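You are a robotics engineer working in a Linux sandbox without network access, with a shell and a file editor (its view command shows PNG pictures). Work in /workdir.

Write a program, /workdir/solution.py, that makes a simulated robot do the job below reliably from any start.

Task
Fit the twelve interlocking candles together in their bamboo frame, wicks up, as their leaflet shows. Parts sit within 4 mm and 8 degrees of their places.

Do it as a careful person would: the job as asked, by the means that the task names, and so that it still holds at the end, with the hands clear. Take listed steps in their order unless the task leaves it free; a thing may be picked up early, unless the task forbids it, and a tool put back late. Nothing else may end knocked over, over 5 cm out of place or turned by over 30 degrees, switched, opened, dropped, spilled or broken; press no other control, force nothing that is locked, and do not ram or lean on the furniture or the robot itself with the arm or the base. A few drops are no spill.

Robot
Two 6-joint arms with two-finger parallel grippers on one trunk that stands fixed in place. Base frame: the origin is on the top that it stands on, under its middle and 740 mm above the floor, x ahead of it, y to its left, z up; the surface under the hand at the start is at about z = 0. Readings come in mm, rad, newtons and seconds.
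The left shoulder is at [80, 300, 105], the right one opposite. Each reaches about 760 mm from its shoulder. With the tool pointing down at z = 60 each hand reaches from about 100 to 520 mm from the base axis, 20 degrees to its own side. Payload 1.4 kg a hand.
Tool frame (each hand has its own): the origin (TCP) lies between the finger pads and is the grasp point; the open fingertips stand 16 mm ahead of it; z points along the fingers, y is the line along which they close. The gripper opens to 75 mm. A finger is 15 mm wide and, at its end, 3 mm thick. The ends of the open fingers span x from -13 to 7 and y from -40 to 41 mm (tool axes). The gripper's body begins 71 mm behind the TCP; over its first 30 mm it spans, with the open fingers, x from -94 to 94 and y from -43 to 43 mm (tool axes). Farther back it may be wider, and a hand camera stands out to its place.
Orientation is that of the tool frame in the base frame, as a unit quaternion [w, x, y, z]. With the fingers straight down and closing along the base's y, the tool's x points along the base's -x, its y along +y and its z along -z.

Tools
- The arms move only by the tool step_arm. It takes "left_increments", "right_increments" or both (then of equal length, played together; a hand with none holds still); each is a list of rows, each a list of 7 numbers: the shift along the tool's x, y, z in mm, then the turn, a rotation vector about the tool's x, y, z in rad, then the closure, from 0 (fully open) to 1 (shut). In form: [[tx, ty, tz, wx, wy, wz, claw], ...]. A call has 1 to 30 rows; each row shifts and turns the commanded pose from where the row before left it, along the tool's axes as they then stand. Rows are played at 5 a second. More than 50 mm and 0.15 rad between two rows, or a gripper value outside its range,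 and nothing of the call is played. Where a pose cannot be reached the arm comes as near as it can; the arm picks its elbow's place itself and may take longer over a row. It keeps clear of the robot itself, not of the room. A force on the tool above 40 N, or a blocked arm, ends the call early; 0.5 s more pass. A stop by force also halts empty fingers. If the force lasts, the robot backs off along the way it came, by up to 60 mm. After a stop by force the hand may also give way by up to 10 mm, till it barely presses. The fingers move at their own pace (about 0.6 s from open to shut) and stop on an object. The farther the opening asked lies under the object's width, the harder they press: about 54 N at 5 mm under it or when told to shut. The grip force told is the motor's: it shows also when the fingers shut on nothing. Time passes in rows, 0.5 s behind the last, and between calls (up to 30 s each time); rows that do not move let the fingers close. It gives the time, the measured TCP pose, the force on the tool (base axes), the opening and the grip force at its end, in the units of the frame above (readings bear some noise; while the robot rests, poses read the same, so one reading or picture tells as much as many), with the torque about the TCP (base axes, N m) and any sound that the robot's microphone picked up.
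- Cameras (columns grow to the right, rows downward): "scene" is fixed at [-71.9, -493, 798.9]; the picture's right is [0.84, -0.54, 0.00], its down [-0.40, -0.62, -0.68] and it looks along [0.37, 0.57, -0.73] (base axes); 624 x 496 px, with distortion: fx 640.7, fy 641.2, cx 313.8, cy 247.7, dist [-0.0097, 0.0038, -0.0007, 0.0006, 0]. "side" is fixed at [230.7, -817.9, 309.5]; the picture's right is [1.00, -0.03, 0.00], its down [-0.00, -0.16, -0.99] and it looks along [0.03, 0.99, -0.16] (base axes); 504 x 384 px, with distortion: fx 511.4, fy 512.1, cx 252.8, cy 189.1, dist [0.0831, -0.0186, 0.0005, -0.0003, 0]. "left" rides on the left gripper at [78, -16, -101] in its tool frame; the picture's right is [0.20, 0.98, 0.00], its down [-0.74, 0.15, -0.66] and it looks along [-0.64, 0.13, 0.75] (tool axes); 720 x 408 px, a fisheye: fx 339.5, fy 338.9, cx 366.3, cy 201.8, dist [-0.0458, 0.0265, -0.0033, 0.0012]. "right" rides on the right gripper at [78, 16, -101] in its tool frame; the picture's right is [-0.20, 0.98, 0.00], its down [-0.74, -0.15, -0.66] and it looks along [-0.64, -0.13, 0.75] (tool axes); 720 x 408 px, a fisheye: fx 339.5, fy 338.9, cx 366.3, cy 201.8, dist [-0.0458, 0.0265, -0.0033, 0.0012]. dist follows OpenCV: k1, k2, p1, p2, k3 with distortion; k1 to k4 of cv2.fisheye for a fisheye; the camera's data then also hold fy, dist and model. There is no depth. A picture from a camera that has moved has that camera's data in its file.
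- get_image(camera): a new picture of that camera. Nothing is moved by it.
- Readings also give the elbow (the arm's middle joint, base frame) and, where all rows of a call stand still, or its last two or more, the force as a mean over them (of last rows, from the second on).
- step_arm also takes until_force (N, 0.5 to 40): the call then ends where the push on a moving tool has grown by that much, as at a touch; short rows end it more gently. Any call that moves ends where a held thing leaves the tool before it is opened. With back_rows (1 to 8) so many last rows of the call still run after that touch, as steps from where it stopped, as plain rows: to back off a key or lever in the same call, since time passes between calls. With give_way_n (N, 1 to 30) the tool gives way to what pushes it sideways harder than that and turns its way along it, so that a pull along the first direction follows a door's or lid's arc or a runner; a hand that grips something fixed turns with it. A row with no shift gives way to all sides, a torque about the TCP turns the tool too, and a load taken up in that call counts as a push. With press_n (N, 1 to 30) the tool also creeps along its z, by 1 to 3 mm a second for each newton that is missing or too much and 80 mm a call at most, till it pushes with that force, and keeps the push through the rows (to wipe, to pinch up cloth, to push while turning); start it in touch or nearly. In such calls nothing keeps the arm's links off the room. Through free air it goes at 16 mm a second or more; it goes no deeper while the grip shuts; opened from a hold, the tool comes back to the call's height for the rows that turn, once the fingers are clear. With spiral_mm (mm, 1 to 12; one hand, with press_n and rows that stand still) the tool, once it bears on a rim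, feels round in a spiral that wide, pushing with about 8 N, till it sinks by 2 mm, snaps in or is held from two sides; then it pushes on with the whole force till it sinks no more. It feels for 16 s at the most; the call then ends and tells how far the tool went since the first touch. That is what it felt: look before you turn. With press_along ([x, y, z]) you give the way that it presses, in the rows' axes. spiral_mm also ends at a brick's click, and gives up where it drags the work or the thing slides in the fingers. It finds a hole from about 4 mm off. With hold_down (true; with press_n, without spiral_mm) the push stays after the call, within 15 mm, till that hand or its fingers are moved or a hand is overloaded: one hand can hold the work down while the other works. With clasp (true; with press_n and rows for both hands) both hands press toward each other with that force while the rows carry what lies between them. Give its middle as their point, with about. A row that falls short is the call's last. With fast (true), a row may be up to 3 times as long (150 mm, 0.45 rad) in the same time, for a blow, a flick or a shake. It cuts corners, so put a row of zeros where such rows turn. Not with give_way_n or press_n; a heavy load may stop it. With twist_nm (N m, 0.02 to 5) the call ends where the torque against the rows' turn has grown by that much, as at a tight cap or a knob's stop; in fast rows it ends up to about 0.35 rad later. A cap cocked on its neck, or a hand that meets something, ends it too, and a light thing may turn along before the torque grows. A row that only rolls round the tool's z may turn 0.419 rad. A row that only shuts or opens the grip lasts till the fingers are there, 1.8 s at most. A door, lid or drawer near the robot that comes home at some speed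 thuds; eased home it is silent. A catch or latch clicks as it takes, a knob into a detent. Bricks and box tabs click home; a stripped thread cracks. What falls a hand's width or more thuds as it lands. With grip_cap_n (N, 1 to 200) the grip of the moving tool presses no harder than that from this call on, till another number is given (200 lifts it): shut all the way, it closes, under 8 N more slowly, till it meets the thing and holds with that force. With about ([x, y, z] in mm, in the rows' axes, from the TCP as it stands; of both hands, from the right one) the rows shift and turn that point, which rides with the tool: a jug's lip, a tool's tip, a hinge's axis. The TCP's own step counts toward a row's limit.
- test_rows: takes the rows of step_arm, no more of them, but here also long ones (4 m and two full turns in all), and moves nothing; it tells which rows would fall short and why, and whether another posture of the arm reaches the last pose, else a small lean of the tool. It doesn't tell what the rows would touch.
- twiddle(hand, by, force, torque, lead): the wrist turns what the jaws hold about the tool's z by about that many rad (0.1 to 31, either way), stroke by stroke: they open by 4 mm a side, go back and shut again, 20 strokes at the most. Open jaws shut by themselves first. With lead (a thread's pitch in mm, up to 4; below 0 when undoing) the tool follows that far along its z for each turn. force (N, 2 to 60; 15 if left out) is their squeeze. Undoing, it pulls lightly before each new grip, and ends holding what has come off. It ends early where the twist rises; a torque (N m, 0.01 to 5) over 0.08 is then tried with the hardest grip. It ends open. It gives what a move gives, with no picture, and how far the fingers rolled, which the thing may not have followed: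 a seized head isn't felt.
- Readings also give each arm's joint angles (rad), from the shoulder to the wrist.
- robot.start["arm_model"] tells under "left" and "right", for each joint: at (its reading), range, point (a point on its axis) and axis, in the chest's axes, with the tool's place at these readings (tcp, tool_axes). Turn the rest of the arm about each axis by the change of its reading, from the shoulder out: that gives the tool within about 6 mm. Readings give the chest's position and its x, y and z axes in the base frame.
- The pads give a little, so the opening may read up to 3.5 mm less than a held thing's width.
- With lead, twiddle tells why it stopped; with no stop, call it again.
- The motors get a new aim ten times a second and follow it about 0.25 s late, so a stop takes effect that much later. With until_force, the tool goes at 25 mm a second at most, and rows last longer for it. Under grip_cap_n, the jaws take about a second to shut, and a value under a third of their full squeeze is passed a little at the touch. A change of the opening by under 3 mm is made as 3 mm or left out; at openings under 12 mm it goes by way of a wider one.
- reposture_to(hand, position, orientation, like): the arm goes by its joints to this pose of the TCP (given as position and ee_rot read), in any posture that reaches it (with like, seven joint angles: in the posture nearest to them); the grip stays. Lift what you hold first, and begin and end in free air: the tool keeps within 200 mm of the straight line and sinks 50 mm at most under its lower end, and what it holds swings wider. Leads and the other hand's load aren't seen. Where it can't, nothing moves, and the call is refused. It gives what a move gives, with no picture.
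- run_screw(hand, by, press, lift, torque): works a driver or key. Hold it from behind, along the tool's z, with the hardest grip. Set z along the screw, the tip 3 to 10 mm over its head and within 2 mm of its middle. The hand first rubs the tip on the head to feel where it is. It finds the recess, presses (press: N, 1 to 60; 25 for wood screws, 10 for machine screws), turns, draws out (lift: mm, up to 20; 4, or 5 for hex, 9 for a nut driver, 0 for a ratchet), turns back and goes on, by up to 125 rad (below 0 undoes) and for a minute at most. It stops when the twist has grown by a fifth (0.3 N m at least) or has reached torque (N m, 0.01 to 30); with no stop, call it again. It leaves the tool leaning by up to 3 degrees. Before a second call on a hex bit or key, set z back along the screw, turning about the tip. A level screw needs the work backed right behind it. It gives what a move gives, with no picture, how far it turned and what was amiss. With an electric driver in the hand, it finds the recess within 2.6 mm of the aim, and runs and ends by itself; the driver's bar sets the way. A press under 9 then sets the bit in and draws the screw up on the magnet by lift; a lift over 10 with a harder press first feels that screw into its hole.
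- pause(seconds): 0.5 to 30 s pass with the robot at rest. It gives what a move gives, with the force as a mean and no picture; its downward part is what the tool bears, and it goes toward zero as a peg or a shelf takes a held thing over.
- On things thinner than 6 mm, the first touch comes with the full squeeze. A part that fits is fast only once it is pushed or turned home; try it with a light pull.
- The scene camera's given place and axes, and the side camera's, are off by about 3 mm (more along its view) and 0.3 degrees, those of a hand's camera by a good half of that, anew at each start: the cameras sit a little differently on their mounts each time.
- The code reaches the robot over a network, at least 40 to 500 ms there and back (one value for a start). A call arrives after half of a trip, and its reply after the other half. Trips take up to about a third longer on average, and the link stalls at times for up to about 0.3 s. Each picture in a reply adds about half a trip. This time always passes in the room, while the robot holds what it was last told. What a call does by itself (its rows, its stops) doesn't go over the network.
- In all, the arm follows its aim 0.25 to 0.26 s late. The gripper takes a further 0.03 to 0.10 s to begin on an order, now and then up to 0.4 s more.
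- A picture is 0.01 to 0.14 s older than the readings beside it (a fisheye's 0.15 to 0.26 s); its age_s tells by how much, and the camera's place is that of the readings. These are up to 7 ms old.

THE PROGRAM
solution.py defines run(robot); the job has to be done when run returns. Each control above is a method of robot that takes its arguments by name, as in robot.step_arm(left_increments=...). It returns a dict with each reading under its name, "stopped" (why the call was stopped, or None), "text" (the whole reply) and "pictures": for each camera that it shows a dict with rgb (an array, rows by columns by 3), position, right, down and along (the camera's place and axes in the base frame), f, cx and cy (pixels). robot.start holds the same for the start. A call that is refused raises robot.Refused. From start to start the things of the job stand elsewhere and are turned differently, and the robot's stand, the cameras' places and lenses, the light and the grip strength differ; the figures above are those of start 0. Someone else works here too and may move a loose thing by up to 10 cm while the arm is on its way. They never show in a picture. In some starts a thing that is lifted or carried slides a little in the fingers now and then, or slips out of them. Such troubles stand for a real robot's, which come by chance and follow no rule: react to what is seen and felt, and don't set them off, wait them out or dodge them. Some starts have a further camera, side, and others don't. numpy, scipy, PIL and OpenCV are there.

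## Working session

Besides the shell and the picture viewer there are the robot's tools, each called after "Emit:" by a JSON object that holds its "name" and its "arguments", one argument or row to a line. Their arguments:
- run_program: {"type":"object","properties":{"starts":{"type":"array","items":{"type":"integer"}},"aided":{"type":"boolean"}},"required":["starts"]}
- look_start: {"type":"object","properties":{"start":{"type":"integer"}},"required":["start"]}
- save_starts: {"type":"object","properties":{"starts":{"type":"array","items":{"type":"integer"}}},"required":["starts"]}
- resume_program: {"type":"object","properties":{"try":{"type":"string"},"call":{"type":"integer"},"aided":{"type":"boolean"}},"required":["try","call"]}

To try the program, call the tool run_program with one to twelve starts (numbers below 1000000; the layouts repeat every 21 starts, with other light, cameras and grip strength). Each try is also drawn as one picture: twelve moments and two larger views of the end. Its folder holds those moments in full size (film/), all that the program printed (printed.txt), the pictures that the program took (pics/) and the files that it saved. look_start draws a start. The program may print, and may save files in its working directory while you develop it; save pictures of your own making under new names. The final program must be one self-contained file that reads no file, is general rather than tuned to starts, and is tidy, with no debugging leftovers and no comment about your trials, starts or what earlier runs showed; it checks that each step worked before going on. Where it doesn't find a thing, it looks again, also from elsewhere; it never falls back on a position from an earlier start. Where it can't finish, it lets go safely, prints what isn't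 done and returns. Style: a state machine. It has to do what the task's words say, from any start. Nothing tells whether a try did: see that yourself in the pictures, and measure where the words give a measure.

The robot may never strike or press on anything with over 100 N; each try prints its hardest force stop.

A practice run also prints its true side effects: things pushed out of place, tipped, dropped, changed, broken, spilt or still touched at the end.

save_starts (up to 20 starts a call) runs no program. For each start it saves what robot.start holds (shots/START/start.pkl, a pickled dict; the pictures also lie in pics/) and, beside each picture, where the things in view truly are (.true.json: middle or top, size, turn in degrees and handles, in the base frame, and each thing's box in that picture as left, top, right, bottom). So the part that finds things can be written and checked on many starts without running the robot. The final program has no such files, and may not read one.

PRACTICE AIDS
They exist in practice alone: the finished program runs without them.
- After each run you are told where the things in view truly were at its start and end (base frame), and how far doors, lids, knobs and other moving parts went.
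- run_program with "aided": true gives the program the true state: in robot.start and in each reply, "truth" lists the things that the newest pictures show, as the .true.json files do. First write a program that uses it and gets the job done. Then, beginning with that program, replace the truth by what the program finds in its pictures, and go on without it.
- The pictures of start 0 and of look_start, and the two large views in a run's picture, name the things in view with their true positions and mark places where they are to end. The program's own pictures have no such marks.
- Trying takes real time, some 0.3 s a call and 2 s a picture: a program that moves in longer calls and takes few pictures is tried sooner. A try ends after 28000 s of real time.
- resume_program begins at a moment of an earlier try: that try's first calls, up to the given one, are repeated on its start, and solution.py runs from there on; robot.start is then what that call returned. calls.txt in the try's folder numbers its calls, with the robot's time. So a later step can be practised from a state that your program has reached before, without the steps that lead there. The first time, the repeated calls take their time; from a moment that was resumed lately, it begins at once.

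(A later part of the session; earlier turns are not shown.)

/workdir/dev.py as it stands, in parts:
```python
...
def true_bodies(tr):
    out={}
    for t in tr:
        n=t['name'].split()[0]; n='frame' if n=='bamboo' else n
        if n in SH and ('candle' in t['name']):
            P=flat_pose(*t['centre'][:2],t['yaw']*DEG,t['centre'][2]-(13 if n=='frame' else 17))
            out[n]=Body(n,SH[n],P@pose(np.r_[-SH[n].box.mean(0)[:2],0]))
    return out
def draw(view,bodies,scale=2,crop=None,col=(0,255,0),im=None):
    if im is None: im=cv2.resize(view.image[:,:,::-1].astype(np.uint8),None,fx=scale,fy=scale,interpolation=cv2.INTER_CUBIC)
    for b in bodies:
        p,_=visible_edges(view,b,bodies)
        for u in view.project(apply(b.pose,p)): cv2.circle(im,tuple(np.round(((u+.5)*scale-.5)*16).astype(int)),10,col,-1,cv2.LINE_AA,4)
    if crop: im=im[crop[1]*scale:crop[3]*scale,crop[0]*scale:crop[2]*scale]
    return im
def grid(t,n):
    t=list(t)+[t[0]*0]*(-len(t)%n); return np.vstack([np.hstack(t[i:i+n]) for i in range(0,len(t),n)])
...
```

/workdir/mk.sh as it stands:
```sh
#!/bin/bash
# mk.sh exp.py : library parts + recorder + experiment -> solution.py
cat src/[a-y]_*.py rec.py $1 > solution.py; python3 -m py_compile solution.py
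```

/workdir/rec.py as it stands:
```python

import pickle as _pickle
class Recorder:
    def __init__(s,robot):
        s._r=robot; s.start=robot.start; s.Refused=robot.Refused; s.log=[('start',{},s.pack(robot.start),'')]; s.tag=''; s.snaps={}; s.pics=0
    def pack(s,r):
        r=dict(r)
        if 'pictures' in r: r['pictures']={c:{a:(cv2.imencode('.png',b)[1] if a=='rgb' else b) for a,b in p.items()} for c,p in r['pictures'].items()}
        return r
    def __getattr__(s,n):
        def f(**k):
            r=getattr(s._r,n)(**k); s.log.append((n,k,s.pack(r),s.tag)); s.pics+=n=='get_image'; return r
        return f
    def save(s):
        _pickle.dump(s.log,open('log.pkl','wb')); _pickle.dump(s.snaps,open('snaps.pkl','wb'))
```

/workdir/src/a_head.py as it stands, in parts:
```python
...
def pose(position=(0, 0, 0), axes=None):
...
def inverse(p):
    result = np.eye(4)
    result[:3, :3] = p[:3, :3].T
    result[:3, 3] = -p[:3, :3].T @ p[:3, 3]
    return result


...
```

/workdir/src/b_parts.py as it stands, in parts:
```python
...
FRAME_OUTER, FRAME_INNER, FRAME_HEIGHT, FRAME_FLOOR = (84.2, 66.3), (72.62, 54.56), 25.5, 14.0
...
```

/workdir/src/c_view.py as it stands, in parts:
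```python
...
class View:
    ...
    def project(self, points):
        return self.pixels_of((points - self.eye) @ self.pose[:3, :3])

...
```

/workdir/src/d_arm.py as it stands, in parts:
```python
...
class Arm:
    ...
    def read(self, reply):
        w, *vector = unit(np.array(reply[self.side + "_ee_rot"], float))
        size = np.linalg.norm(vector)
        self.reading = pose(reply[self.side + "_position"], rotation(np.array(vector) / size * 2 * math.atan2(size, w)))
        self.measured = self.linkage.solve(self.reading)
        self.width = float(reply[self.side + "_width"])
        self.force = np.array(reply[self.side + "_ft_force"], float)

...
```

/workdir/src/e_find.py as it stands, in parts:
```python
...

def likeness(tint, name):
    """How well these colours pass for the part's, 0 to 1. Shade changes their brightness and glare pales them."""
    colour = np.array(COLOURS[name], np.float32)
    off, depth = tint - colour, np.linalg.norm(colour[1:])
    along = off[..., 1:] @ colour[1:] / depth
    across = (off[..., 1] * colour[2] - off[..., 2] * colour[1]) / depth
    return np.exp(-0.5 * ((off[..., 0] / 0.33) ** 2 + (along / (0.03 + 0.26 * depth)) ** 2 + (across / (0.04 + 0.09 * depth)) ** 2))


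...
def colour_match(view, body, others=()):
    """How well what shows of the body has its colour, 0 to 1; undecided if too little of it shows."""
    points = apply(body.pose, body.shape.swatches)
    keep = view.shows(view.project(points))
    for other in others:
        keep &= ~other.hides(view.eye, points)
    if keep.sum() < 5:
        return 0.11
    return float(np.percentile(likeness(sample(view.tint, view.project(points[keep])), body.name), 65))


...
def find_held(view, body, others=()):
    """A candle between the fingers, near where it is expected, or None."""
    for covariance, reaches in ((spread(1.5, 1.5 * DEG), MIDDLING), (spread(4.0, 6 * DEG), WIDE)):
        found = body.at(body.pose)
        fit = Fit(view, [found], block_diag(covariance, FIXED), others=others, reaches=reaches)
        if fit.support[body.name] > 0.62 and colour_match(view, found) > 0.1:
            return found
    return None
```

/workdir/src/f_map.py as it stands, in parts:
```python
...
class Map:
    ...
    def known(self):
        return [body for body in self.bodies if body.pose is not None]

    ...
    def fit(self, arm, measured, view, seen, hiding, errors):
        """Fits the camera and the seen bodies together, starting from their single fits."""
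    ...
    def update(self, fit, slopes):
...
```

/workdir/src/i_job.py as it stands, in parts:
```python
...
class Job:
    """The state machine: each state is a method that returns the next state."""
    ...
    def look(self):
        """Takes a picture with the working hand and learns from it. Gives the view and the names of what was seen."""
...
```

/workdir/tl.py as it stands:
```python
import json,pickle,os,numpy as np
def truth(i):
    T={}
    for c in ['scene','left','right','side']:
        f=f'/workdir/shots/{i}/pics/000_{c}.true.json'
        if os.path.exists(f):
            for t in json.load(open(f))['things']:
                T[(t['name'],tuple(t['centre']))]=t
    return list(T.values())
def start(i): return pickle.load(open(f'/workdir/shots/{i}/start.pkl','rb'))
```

View /workdir/v/a.png

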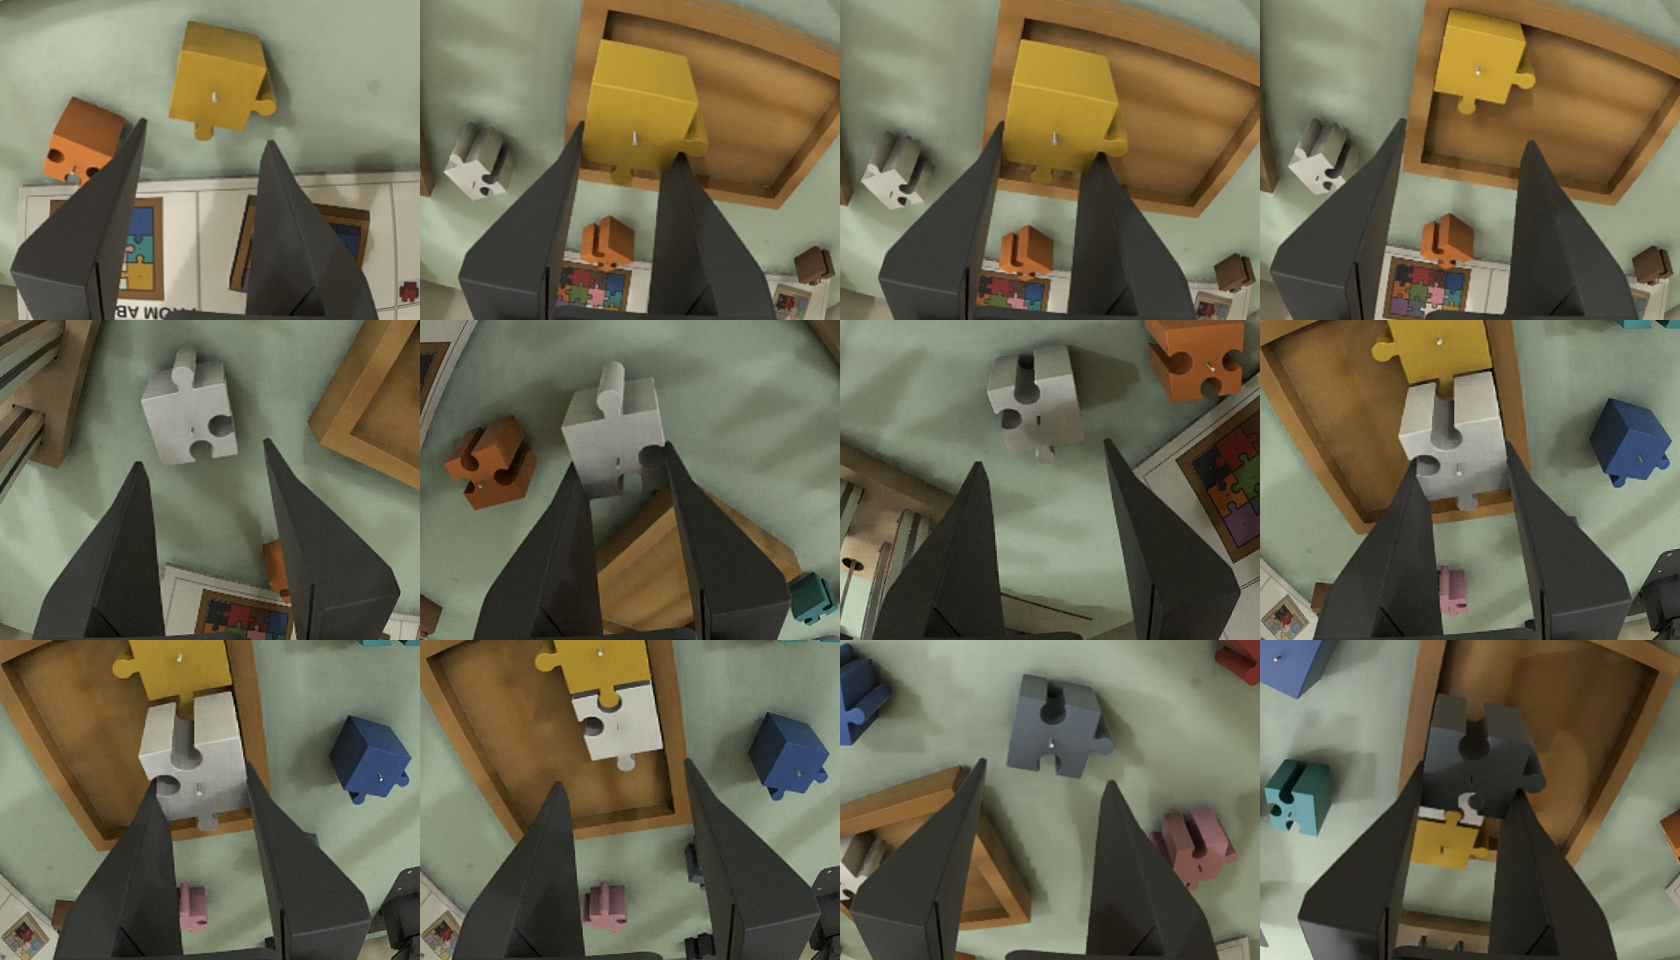

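```bash
cd /workdir && python3 - <<'E'
p='src/e_find.py'; s=open(p).read()
s=s.replace("if fit.support[body.name] > 0.62 and colour_match(view, found) > 0.1:","if fit.support[body.name] > 0.5:")
s=s.replace('''def likeness(tint, name):
    """How well these colours pass for the part's, 0 to 1. Shade changes their brightness and glare pales them."""''','''def likeness(tint, name, shade=0.0):
    """How well these colours pass for the part's, 0 to 1. They may be darker by the shade, and glare pales them."""''')
s=s.replace('''    return np.exp(-0.5 * ((off[..., 0] / 0.33) ** 2 +''','''    light = off[..., 0] - np.clip(off[..., 0], -shade, 0.0)
    return np.exp(-0.5 * ((light / 0.33) ** 2 +''')
s=s.replace("view.project(points[keep])), body.name), 65))","view.project(points[keep])), body.name, 0.4), 65))")
open(p,'w').write(s)
E
./mk.sh dbg.py
```

```text
(no output)
```

Emit:
{"name": "run_program", "arguments": {
  "starts": [0,1,2],
  "aided": true
}}

```text
start 0: the program ran to its end; ended at 298 s after 140 calls; force stops 0; side effects: pz grey is still touched; picture: runs/009_start0/film.png
truly, at the start (base frame, mm): bamboo candle frame middle [321.0, -19.0, 13.0], turned 92.0 degrees; yellow interlocking candle middle [455.0, 35.0, 17.0], turned 72.0 degrees; white interlocking candle middle [400.0, -164.0, 17.0], turned -145.0 degrees; grey interlocking candle middle [235.0, 124.0, 17.0], turned 155.0 degrees; purple interlocking candle middle [120.0, -115.0, 17.0], turned -160.0 degrees; teal interlocking candle middle [190.0, -85.0, 17.0], turned -178.0 degrees; pink interlocking candle middle [342.0, 191.0, 17.0], turned 176.0 degrees; green interlocking candle middle [452.0, 352.0, 17.0], turned -173.0 degrees; orange interlocking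 candle middle [486.0, -48.0, 17.0], turned 144.0 degrees; blue interlocking candle middle [183.0, 22.0, 17.0], turned 71.0 degrees; brown interlocking candle middle [485.0, 204.0, 17.0], turned -13.0 degrees; red interlocking candle middle [200.0, 231.0, 17.0], turned -45.0 degrees; black interlocking candle middle [230.0, 348.0, 17.0], turned 120.0 degrees; corner post middle [390.0, -290.0, 55.0], turned -90.0 degrees; corner post middle [440.0, -290.0, 55.0], turned -90.0 degrees; corner post middle [390.0, -240.0, 55.0], turned -90.0 degrees
truly, at the end (base frame, mm): bamboo candle frame middle [321.0, -19.0, 13.0], turned 92.0 degrees; yellow interlocking candle middle [293.0, -68.0, 31.0], turned 91.0 degrees; white interlocking candle middle [288.0, -30.0, 31.0], turned 89.0 degrees; grey interlocking candle middle [291.0, -2.0, 70.0], turned 92.0 degrees; purple interlocking candle middle [120.0, -115.0, 17.0], turned -160.0 degrees; teal interlocking candle middle [190.0, -85.0, 17.0], turned -178.0 degrees; pink interlocking candle middle [342.0, 191.0, 17.0], turned 176.0 degrees; green interlocking candle middle [452.0, 352.0, 17.0], turned -173.0 degrees; orange interlocking candle middle [486.0, -48.0, 17.0], turned 144.0 degrees; blue interlocking candle middle [183.0, 22.0, 17.0], turned 71.0 degrees; brown interlocking candle middle [485.0, 204.0, 17.0], turned -13.0 degrees; red interlocking candle middle [200.0, 231.0, 17.0], turned -45.0 degrees; black interlocking candle middle [230.0, 348.0, 17.0], turned 120.0 degrees; smooth mould wall middle [226.0, -265.0, 48.0], turned -90.0 degrees; smooth mould wall middle [264.0, -265.0, 48.0], turned -90.0 degrees; fluted mould wall middle [302.0, -265.0, 48.0], turned -90.0 degrees
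ttle 1 [-0.12  0.27 -0.39]
[116|29|44] insert -> align width 34.3
[117|30|45]    look yel pur tea ora blu fra shift [ 0.3 -0.1  0. ] hold change [ 0.02 -0.04 -0.03] [0.07 0.01 0.  ] off [ 0.16  0.07 38.22] [-0.22 -0.01 -0.1 ] seat [-0.15  1.2   0.  ]
[117|30|45] align -> insert 
[118|30|45]      rise -12.6 [ 0.46  0.66 -6.42] F [-0.3 -1.1 12.4]
[119|30|45]      rise 13.0 [ 1.24 -1.47  6.21] F [-1.1  1.7 -1.2]
[120|30|45]      settle 1 [-0.26  0.01 -0.3 ]
[121|30|45]      settle 1 [ 0.27 -0.39 -0.64]
[122|30|45]      settle 1 [-0.72  0.31  0.41]
[123|30|45]      settle 1 [-0.26  0.31  0.11]
[123|30|45] insert -> align width 34.3
[124|31|46]    look yel pur tea ora blu fra shift [-0.   0.1  0.1] hold change [ 0.01  0.01 -0.01] [0.04 0.   0.02] off [-0.42  0.34 38.77] [-0.06  0.25 -0.06] seat [-0.15  1.2   0.  ]
[125|31|46]      settle 1 [ 0.47 -0.32 -0.57]
[126|31|46]      settle 1 [-0.42 -0.21  0.16]
[127|31|46]      settle 1 [ 0.14 -0.52  0.15]
[128|31|46]      settle 1 [ 0.45 -0.43  0.98]
[129|32|47]    look yel pur tea ora blu fra shift [ 0.1 -0.1  0.1] hold change [ 0.14 -0.11 -0.21] [-0.05 -0.01 -0.08] off [ 0.47 -0.31 39.92] [ 0.08 -0.13 -0.01] seat [-0.15  1.2   0.  ]
[130|32|47]      settle 1 [0.08 0.25 0.47]
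[131|33|47]    look yel pur tea ora blu fra shift [-0.5 -0.4  0.1] hold change [-0.19  0.2   0.31] [-0.12 -0.02  0.09] off [-0.07 -0.34 38.82] [-0.08 -0.26 -0.15] seat [-0.15  1.2   0.  ]
[131|33|48] align -> insert 
[132|33|48]      rise -13.2 [ 0.18  1.76 -7.01] F [ 0.7 -2.1 15.9]
[133|33|48]      rise 13.0 [ 1.15 -2.35  5.6 ] F [-0.8  2.5 -1.1]
[134|33|48]      settle 1 [-0.48  0.11 -0.91]
[135|33|48]      settle 1 [0.37 0.69 0.49]
[136|33|48]      settle 1 [ 0.2   0.3  -0.85]
[137|33|48]      settle 1 [-0.4  -0.59 -0.35]
[137|33|48] insert -> align width 34.3
[138|34|49]    look yel pur tea ora blu fra shift [ 0.7  0.5 -0.3] hold change [ 0.06 -0.09 -0.12] [0.15 0.01 0.03] off [-0.07 -0.14 38.04] [-0.12  0.21  0.58] seat [ 0.   1.2 -0.5]
[138|34|49] align -> insert 
[139|34|49]      rise -12.4 [ 0.07  1.77 -6.14] F [ 0.3 -2.  12.7]
[140|34|49]      rise 13.0 [ 1.23 -2.07  7.04] F [-1.5  2.9 -1.5]
Traceback (most recent call last):
  File "solution.py", line 1593, in run
    try: J.run()
         ~~~~~^^
  File "solution.py", line 1352, in run
    state = state()
  File "solution.py", line 1565, in g
    r=f(*a,**k); s=''
  File "solution.py", line 1499, in insert
    raise GiveUp("blocked")
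<run_path>.GiveUp: blocked
real 404.8216848373413

start 1: the program ran to its end; ended at 815 s after 360 calls; force stops 0; side effects: none; picture: runs/009_start1/film.png
truly, at the start (base frame, mm): bamboo candle frame middle [378.0, 168.0, 13.0], turned -37.0 degrees; yellow interlocking candle middle [178.0, 349.0, 17.0], turned -130.0 degrees; white interlocking candle middle [437.0, -34.0, 17.0], turned 9.0 degrees; grey interlocking candle middle [495.0, 408.0, 17.0], turned 89.0 degrees; purple interlocking candle middle [146.0, 147.0, 17.0], turned 120.0 degrees; teal interlocking candle middle [259.0, 15.0, 17.0], turned -106.0 degrees; pink interlocking candle middle [416.0, 377.0, 17.0], turned -14.0 degrees; green interlocking candle middle [283.0, 337.0, 17.0], turned -41.0 degrees; orange interlocking candle middle [231.0, 237.0, 17.0], turned -8.0 degrees; blue interlocking candle middle [10.0, 92.0, 17.0], turned -177.0 degrees; brown interlocking candle middle [326.0, -10.0, 17.0], turned -99.0 degrees; red interlocking candle middle [174.0, 248.0, 17.0], turned -98.0 degrees; black interlocking candle middle [351.0, 425.0, 17.0], turned 1.0 degrees; wick pin middle [415.0, -242.0, 64.0], turned 90.0 degrees; corner post middle [390.0, -190.0, 55.0], turned -90.0 degrees; corner post middle [440.0, -190.0, 55.0], turned -90.0 degrees
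truly, at the end (base frame, mm): bamboo candle frame middle [378.0, 168.0, 13.0], turned -37.0 degrees; yellow interlocking candle middle [358.0, 221.0, 31.0], turned -35.0 degrees; white interlocking candle middle [390.0, 203.0, 31.0], turned -38.0 degrees; grey interlocking candle middle [411.0, 180.0, 31.0], turned -38.0 degrees; purple interlocking candle middle [435.0, 162.0, 31.0], turned -37.0 degrees; teal interlocking candle middle [334.0, 200.0, 31.0], turned -38.0 degrees; pink interlocking candle middle [359.0, 181.0, 31.0], turned -37.0 degrees; green interlocking candle middle [389.0, 152.0, 31.0], turned -36.0 degrees; orange interlocking candle middle [421.0, 135.0, 31.0], turned -37.0 degrees; blue interlocking candle middle [319.0, 172.0, 31.0], turned -37.0 degrees; brown interlocking candle middle [342.0, 149.0, 31.0], turned -38.0 degrees; red interlocking candle middle [370.0, 128.0, 31.0], turned -37.0 degrees; black interlocking candle middle [402.0, 111.0, 31.0], turned -37.0 degrees; smooth mould wall middle [226.0, -165.0, 48.0], turned -90.0 degrees; smooth mould wall middle [264.0, -165.0, 48.0], turned -90.0 degrees; fluted mould wall middle [302.0, -165.0, 48.0], turned -90.0 degrees
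326|70|93]      settle 1 [ 0.32  0.05 -0.35]
[327|70|93]      settle 1 [-1.02  0.34 -0.58]
[328|70|93]      settle 1 [-0.69 -0.27 -0.58]
[329|70|93]      settle 1 [ 0.52 -0.46  0.57]
[330|71|93]    look tea pin gre ora blu bro red shift [-0.2  0.3 -0.2] hold change [ 0.33 -0.69 -0.35] [ 1.06  0.14 -0.03] off [-0.44  0.48 39.3 ] [0.78 0.94 0.03] seat [-0.3  -0.75  0.  ]
[331|71|93]      settle 1 [-0.5 -1.8 -0.9]
[332|71|93]      settle 1 [0.43 0.84 0.69]
[333|71|94]      settle 1 [ 1.06  0.88 -0.35]
[334|71|94]      settle 1 [-0.99 -0.09 -0.37]
[335|72|94]    look tea pin gre ora blu bro red shift [0.3 0.1 0.8] hold change [-0.4   0.42  0.32] [-0.54 -0.41 -0.25] off [-0.75 -0.49 38.74] [-0.46 -0.23  0.4 ] seat [-0.3  -0.75  0.  ]
[336|72|94]      settle 1 [ 0.14  1.19 -0.43]
[337|72|94]      settle 1 [-1.04 -0.24 -1.1 ]
[338|72|94]      settle 1 [0.07 0.05 1.74]
[339|73|94]    look tea pin gre ora blu bro red shift [ 0.  -0.2 -0.5] hold change [ 0.44 -0.91 -0.54] [1.18 0.2  0.89] off [-0.63  0.83 40.43] [ 0.96  0.69 -1.03] seat [-0.15 -0.9   0.  ]
[340|73|94]      settle 1 [ 0.84 -1.12  0.82]
[341|73|94]      settle 1 [-1.17 -0.02 -0.24]
[342|73|94]      settle 1 [-0.36  0.51 -0.72]
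[343|73|95]      settle 1 [ 1.45  0.13 -0.3 ]
[344|74|95]    look tea pin gre ora blu bro red shift [0.  0.3 0.2] hold change [-0.22  0.68  0.19] [-1.07 -0.31 -0.61] off [ 1.91 -0.38 38.29] [-0.81 -0.68  0.71] seat [-0.3  -0.75  0.  ]
[345|74|95]      settle 1 [-0.33  1.41  0.34]
[346|74|95]      settle 1 [-1.03  0.4  -1.15]
[347|74|95]      settle 1 [-0.31  0.18  0.36]
[348|74|95]      settle 1 [-0.82 -0.91 -1.44]
[349|75|95]    look tea pin gre ora blu bro red shift [ 0.4 -0.1  0.1] hold change [-0.09  0.33  0.18] [-0.53  0.13 -0.22] off [-0.3  -1.44 37.07] [-0.25 -0.48  0.17] seat [-0.3  -0.75  0.  ]
[350|75|95]      settle 1 [0.56 0.7  1.28]
[351|75|95]      settle 1 [ 0.44  0.54 -1.08]
[352|75|95]      settle 1 [ 0.56 -0.91  1.02]
[353|75|95]      settle 1 [-1.19  0.09 -1.41]
[353|75|95] align -> insert 
[354|75|96]      rise -11.7 [  0.17  -0.43 -10.6 ] F [ 0.8 -0.4  0.6]
[355|75|96]      rise -11.7 [  0.78  -1.45 -10.4 ] F [ 1.  -0.1 -0.1]
[357|75|96]      rise 29.6 [-0.12  0.88 25.76] F [ 0.2 -0.2 -0.8]
[357|75|96] insert -> check width 41.3
[358|75|96]      settle 1 [-0.29  0.42 -1.5 ]
[359|76|96]    look tea pin gre ora blu bro red bla shift [ 0.1  0.1 -0.8] 
[359|76|96] check -> choose 
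[359|76|96] choose -> finish 
[360|76|96] finish -> None 
real 1076.5765810012817

start 2: the program ran to its end; ended at 206 s after 93 calls; force stops 0; side effects: none; picture: runs/009_start2/film.png
truly, at the start (base frame, mm): bamboo candle frame middle [331.0, 105.0, 13.0], turned -92.0 degrees; yellow interlocking candle middle [148.0, 39.0, 17.0], turned -40.0 degrees; white interlocking candle middle [482.0, -111.0, 17.0], turned -46.0 degrees; grey interlocking candle middle [433.0, 341.0, 17.0], turned 63.0 degrees; purple interlocking candle middle [268.0, -24.0, 17.0], turned -169.0 degrees; teal interlocking candle middle [389.0, -77.0, 17.0], turned 154.0 degrees; pink interlocking candle middle [129.0, 140.0, 17.0], turned -79.0 degrees; green interlocking candle middle [449.0, 87.0, 17.0], turned -109.0 degrees; orange interlocking candle middle [563.0, -184.0, 17.0], turned 46.0 degrees; blue interlocking candle middle [144.0, -147.0, 17.0], turned -170.0 degrees; brown interlocking candle middle [380.0, -144.0, 17.0], turned 168.0 degrees; red interlocking candle middle [422.0, 242.0, 17.0], turned 26.0 degrees; black interlocking candle middle [240.0, 287.0, 17.0], turned 173.0 degrees; corner post middle [390.0, -290.0, 55.0], turned -90.0 degrees; corner post middle [440.0, -290.0, 55.0], turned -90.0 degrees; corner post middle [390.0, -240.0, 55.0], turned -90.0 degrees
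truly, at the end (base frame, mm): bamboo candle frame middle [331.0, 105.0, 13.0], turned -92.0 degrees; yellow interlocking candle middle [364.0, 152.0, 31.0], turned -92.0 degrees; white interlocking candle middle [367.0, 116.0, 31.0], turned -92.0 degrees; grey interlocking candle middle [433.0, 341.0, 17.0], turned 63.0 degrees; purple interlocking candle middle [268.0, -24.0, 17.0], turned -169.0 degrees; teal interlocking candle middle [389.0, -77.0, 17.0], turned 154.0 degrees; pink interlocking candle middle [129.0, 140.0, 17.0], turned -79.0 degrees; green interlocking candle middle [449.0, 87.0, 17.0], turned -109.0 degrees; orange interlocking candle middle [563.0, -184.0, 17.0], turned 46.0 degrees; blue interlocking candle middle [144.0, -147.0, 17.0], turned -170.0 degrees; brown interlocking candle middle [380.0, -144.0, 17.0], turned 168.0 degrees; red interlocking candle middle [422.0, 242.0, 17.0], turned 26.0 degrees; black interlocking candle middle [240.0, 287.0, 17.0], turned 173.0 degrees; smooth mould wall middle [226.0, -265.0, 48.0], turned -90.0 degrees; smooth mould wall middle [264.0, -265.0, 48.0], turned -90.0 degrees; fluted mould wall middle [302.0, -265.0, 48.0], turned -90.0 degrees
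0.3   0.45  3.23]
[63|17|39]      settle 1 [ 0.28 -0.03 -0.17]
[64|17|39]      settle 1 [-0.29  1.13  2.13]
[65|18|39]    look yel gre tea ora bro red fra shift [-0.3  0.   0.3] hold change [-0.02  0.03  0.06] [-0.11 -0.06 -0.05] off [-0.44  0.9  41.  ] [-0.05 -0.06  0.68] seat [ 0.  -1.2 -0.5]
[66|18|39]      settle 1 [ 0.89  0.93 -2.09]
[67|18|39]      settle 1 [0.1  0.89 0.12]
[68|18|39]      settle 1 [-0.25 -1.76 -1.9 ]
[69|18|39]      settle 1 [0.1  0.62 1.32]
[70|19|40]    look yel gre tea ora bro red fra shift [-0.   0.1  0. ] hold change [-0.04 -0.06  0.05] [ 0.09 -0.07  0.09] off [ 0.32  1.   39.92] [-0.   -0.16  0.14] seat [-0.15 -1.5  -0.5 ]
[71|19|40]      settle 1 [-0.7  -0.3  -0.13]
[72|19|40]      settle 1 [-0.04 -1.75 -1.97]
[73|19|40]      settle 1 [-0.09  0.37  3.25]
[74|19|40]      settle 1 [ 1.55 -1.77 -2.38]
[75|20|40]    look yel gre tea ora bro red fra shift [ 0.  -0.3 -0.9] hold change [-0.1  -0.1   0.27] [-0.09  0.17 -0.19] off [ 1.38 -2.55 35.21] [-0.37  0.59 -0.06] seat [ 0.   -1.35  0.  ]
[76|20|40]      settle 1 [-0.03  1.43  2.36]
[77|20|40]      settle 1 [-0.76  0.51  1.22]
[78|20|40]      settle 1 [-1.58 -0.11 -3.85]
[79|20|40]      settle 1 [ 0.   -1.25 -0.75]
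[80|21|40]    look yel gre tea ora bro red fra shift [-0.   0.2 -0.1] hold change [ 0.11  0.1  -0.28] [ 0.09 -0.07  0.09] off [-0.26 -0.83 37.96] [-0.09 -0.14 -0.24] seat [ 0.  -1.5  0. ]
[81|21|40]      settle 1 [ 0.26 -0.41  3.84]
[82|21|40]      settle 1 [0.67 1.11 0.83]
[83|21|40]      settle 1 [0.07 0.31 0.86]
[84|21|40]      settle 1 [ 0.16 -0.02 -0.65]
[84|21|40] align -> insert 
[85|21|40]      rise -12.4 [ -0.94  -0.08 -16.15] F [1.4 2.2 0.1]
[86|21|40]      rise -6.8 [ 0.68 -0.06 -6.61] F [1.4 3.1 1.8]
[88|21|40]      rise 29.6 [ 1.29  0.94 31.74] F [-0.1  0.7  0.1]
[88|21|40] insert -> check width 41.4
[89|21|40]      settle 1 [ 1.77 -0.2  -3.59]
[90|22|41]    look yel whi gre tea gre ora bro red fra shift [ 0.2 -0.1  0.8] 
[90|22|41] check -> choose 
[91|22|41] choose -> approach grey left q0 t-16 IN at [433. 343.]
[92|22|41]      settle 4 [ 0.11 -0.87 -0.99]
[93|23|41]    look red bla shift [-0.8 -1.6 -0.9] 
Traceback (most recent call last):
  File "solution.py", line 1593, in run
    try: J.run()
         ~~~~~^^
  File "solution.py", line 1352, in run
    state = state()
  File "solution.py", line 1565, in g
    r=f(*a,**k); s=''
  File "solution.py", line 1436, in approach
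    raise GiveUp("not seen")
<run_path>.GiveUp: not seen
real 276.585253238678
```

```bash
cd /workdir && cat >> dev.py <<'E'
class Past:
    """a recorded try; at(n) gives the Job as it stood before the picture of call n"""
    def __init__(s,run):
        s.dir=sorted(glob.glob(f'/workdir/runs/{run}*'),key=len)[0]; s.L=pickle.load(open(s.dir+'/log.pkl','rb')); s.snaps=pickle.load(open(s.dir+'/snaps.pkl','rb'))
        s.start=s.reply(0); s.Refused=Exception
    def reply(s,n):
        r=dict(s.L[n][2]); r['pictures']={c:dict(p,rgb=cv2.imdecode(p['rgb'],1)) for c,p in r.get('pictures',{}).items()}; return r
    def get_image(s,camera): return s.reply(s.n)
    def truth(s,n): return true_bodies(s.L[n][2]['truth'])
    def at(s,n):
        s.n=n; d=pickle.loads(pickle.dumps(s.snaps[n]))
        if not hasattr(s,'J'): s.J=Job(s)
        J=s.J; W=J.world
        for b,P,t in zip(W.bodies,d['poses'],d['told']): b.pose=P; b.told_from=t
        W.placed=d['placed']; W.covariance=d['cov']
        for A,v in zip(J.arms,d['arms']): vars(A).update(v)
        J.hold=d['hold']; J.candle=W.candles.get(d['candle']); J.arm=next(A for A in J.arms if A.side==d['arm'])
        return J
    def shown(s,n,scale=2,crop=(160,0,580,330)):
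        J=s.at(n); v,seen=J.look(); B=J.world.known()
        if J.hold is not None: B=B+[J.candle.at(v.pose@inverse(J.arm.lens)@J.hold)]
        im=draw(v,B,scale,crop).copy(); cv2.putText(im,'%d %s'%(n,s.L[n][3]),(5,20),0,.6,(255,255,255),2); return im
E
grep -n "choose -> app\|rise -1[0-9]" runs/009_start0/printed.txt | head -20; grep "look" runs/009_start0/printed.txt | tail -14 | cut -c1-220; python3 - <<'E'
from dev import *
P=Past('009_start0'); ks=sorted(P.snaps); print(ks)
n=[k for k in ks if P.L[k][3]=='check'][-1]; m=[k for k in ks if k>n and P.L[k][3]=='align']
P2=Past('009_start2')
cv2.imwrite('v/a.png',grid([P.shown(n),P.shown(m[0]),P.shown(m[-1]),P2.shown(93)],2))
E
```

```text
2:[21|9|30] choose -> approach yellow left q1 t8 IN at [447.  31.]
34:[50|16|32]      rise -14.3 [ -0.12  -0.01 -17.09] F [ 0.9 -2.6  0.2]
41:[56|17|33] choose -> approach white right q0 t0 detour at [ 406. -162.]
56:[68|19|35] choose -> approach white right q2 t8 IN at [ 450. -122.]
68:[77|21|37]      rise -13.9 [ -0.33   0.83 -14.85] F [ 0.2  0.6 -0.2]
75:[83|22|38] choose -> approach grey left q0 t0 IN at [234. 116.]
89:[94|25|41]      rise -12.9 [  0.75   0.31 -13.19] F [ 0.3 -0.4  0.7]
110:[113|29|44]      rise -13.3 [ 0.26  1.17 -7.01] F [ 1.  -1.7 14.7]
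117:[118|30|45]      rise -12.6 [ 0.46  0.66 -6.42] F [-0.3 -1.1 12.4]
133:[132|33|48]      rise -13.2 [ 0.18  1.76 -7.01] F [ 0.7 -2.1 15.9]
142:[139|34|49]      rise -12.4 [ 0.07  1.77 -6.14] F [ 0.3 -2.  12.7]
[76|21|37]    look yel tea pin ora blu fra shift [0.1 0.4 0.2] hold change [-0.3   0.23 -0.23] [-0.14 -0.62  0.09] off [-0.2   0.01 39.53] [0.38 0.06 0.54] seat [-0.3  0.  -0.5]
[82|22|38]    look yel whi pin ora blu fra shift [-0.2 -0.7  0.3] 
[85|23|39]    look yel whi gre tea pin gre blu red fra shift [ 0.2 -0.6  1.2] 
[91|24|40]    look yel pur tea ora blu fra shift [-0.  -0.4 -1.1] hold change [ 0.01 -0.08  0.12] [ 0.11  0.42 -0.52] off [-0.02 -1.39 36.97] [ 0.31 -0.    0.79] seat [-0.15  1.05 -0.5 ]
[93|25|41]    look yel pur tea ora blu fra shift [-0.2  0.1  0.4] hold change [ 0.01  0.08 -0.01] [-0.07  0.01 -0.09] off [ 0.08  0.33 38.5 ] [-0.04 -0.09  0.01] seat [-0.15  1.05 -0.5 ]
[101|26|42]    look yel pur tea ora blu fra shift [-0.1 -0.1 -0.1] hold change [-0.12  0.14  0.14] [-0.15 -0.07  0.03] off [-0.21 -0.53 38.04] [ 0.03 -0.14 -0.5 ] seat [-0.15  1.2   0.  ]
[105|27|43]    look yel pur tea ora blu fra shift [-0.2  0.1 -0. ] hold change [ 0.03 -0.06  0.  ] [0.09 0.07 0.02] off [-0.37 -0.22 37.95] [0.16 0.   0.59] seat [ 0.   1.2 -0.5]
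[107|28|43]    look yel pur tea ora blu fra shift [ 0.   0.1 -0.4] hold change [ 0.02 -0.03 -0.02] [0.06 0.01 0.04] off [-0.07  0.44 38.4 ] [ 0.2   0.15 -0.58] seat [-0.15  1.2   0.  ]
[112|29|44]    look yel pur tea ora blu fra shift [-0.2 -0.2  0.2] hold change [-0.07  0.11  0.09] [-0.21 -0.03 -0.1 ] off [ 0.06 -0.18 38.87] [ 0.09 -0.23  0.06] seat [-0.15  1.2   0.  ]
[117|30|45]    look yel pur tea ora blu fra shift [ 0.3 -0.1  0. ] hold change [ 0.02 -0.04 -0.03] [0.07 0.01 0.  ] off [ 0.16  0.07 38.22] [-0.22 -0.01 -0.1 ] seat [-0.15  1.2   0.  ]
[124|31|46]    look yel pur tea ora blu fra shift [-0.   0.1  0.1] hold change [ 0.01  0.01 -0.01] [0.04 0.   0.02] off [-0.42  0.34 38.77] [-0.06  0.25 -0.06] seat [-0.15  1.2   0.  ]
[129|32|47]    look yel pur tea ora blu fra shift [ 0.1 -0.1  0.1] hold change [ 0.14 -0.11 -0.21] [-0.05 -0.01 -0.08] off [ 0.47 -0.31 39.92] [ 0.08 -0.13 -0.01] seat [-0.15  1.2   0.  ]
[131|33|47]    look yel pur tea ora blu fra shift [-0.5 -0.4  0.1] hold change [-0.19  0.2   0.31] [-0.12 -0.02  0.09] off [-0.07 -0.34 38.82] [-0.08 -0.26 -0.15] seat [-0.15  1.2   0.  ]
[138|34|49]    look yel pur tea ora blu fra shift [ 0.7  0.5 -0.3] hold change [ 0.06 -0.09 -0.12] [0.15 0.01 0.03] off [-0.07 -0.14 38.04] [-0.12  0.21  0.58] seat [ 0.   1.2 -0.5]
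[23, 32, 37, 40, 42, 47, 49, 55, 58, 64, 70, 76, 82, 85, 91, 93, 101, 105, 107, 112, 117, 124, 129, 131, 138]
```

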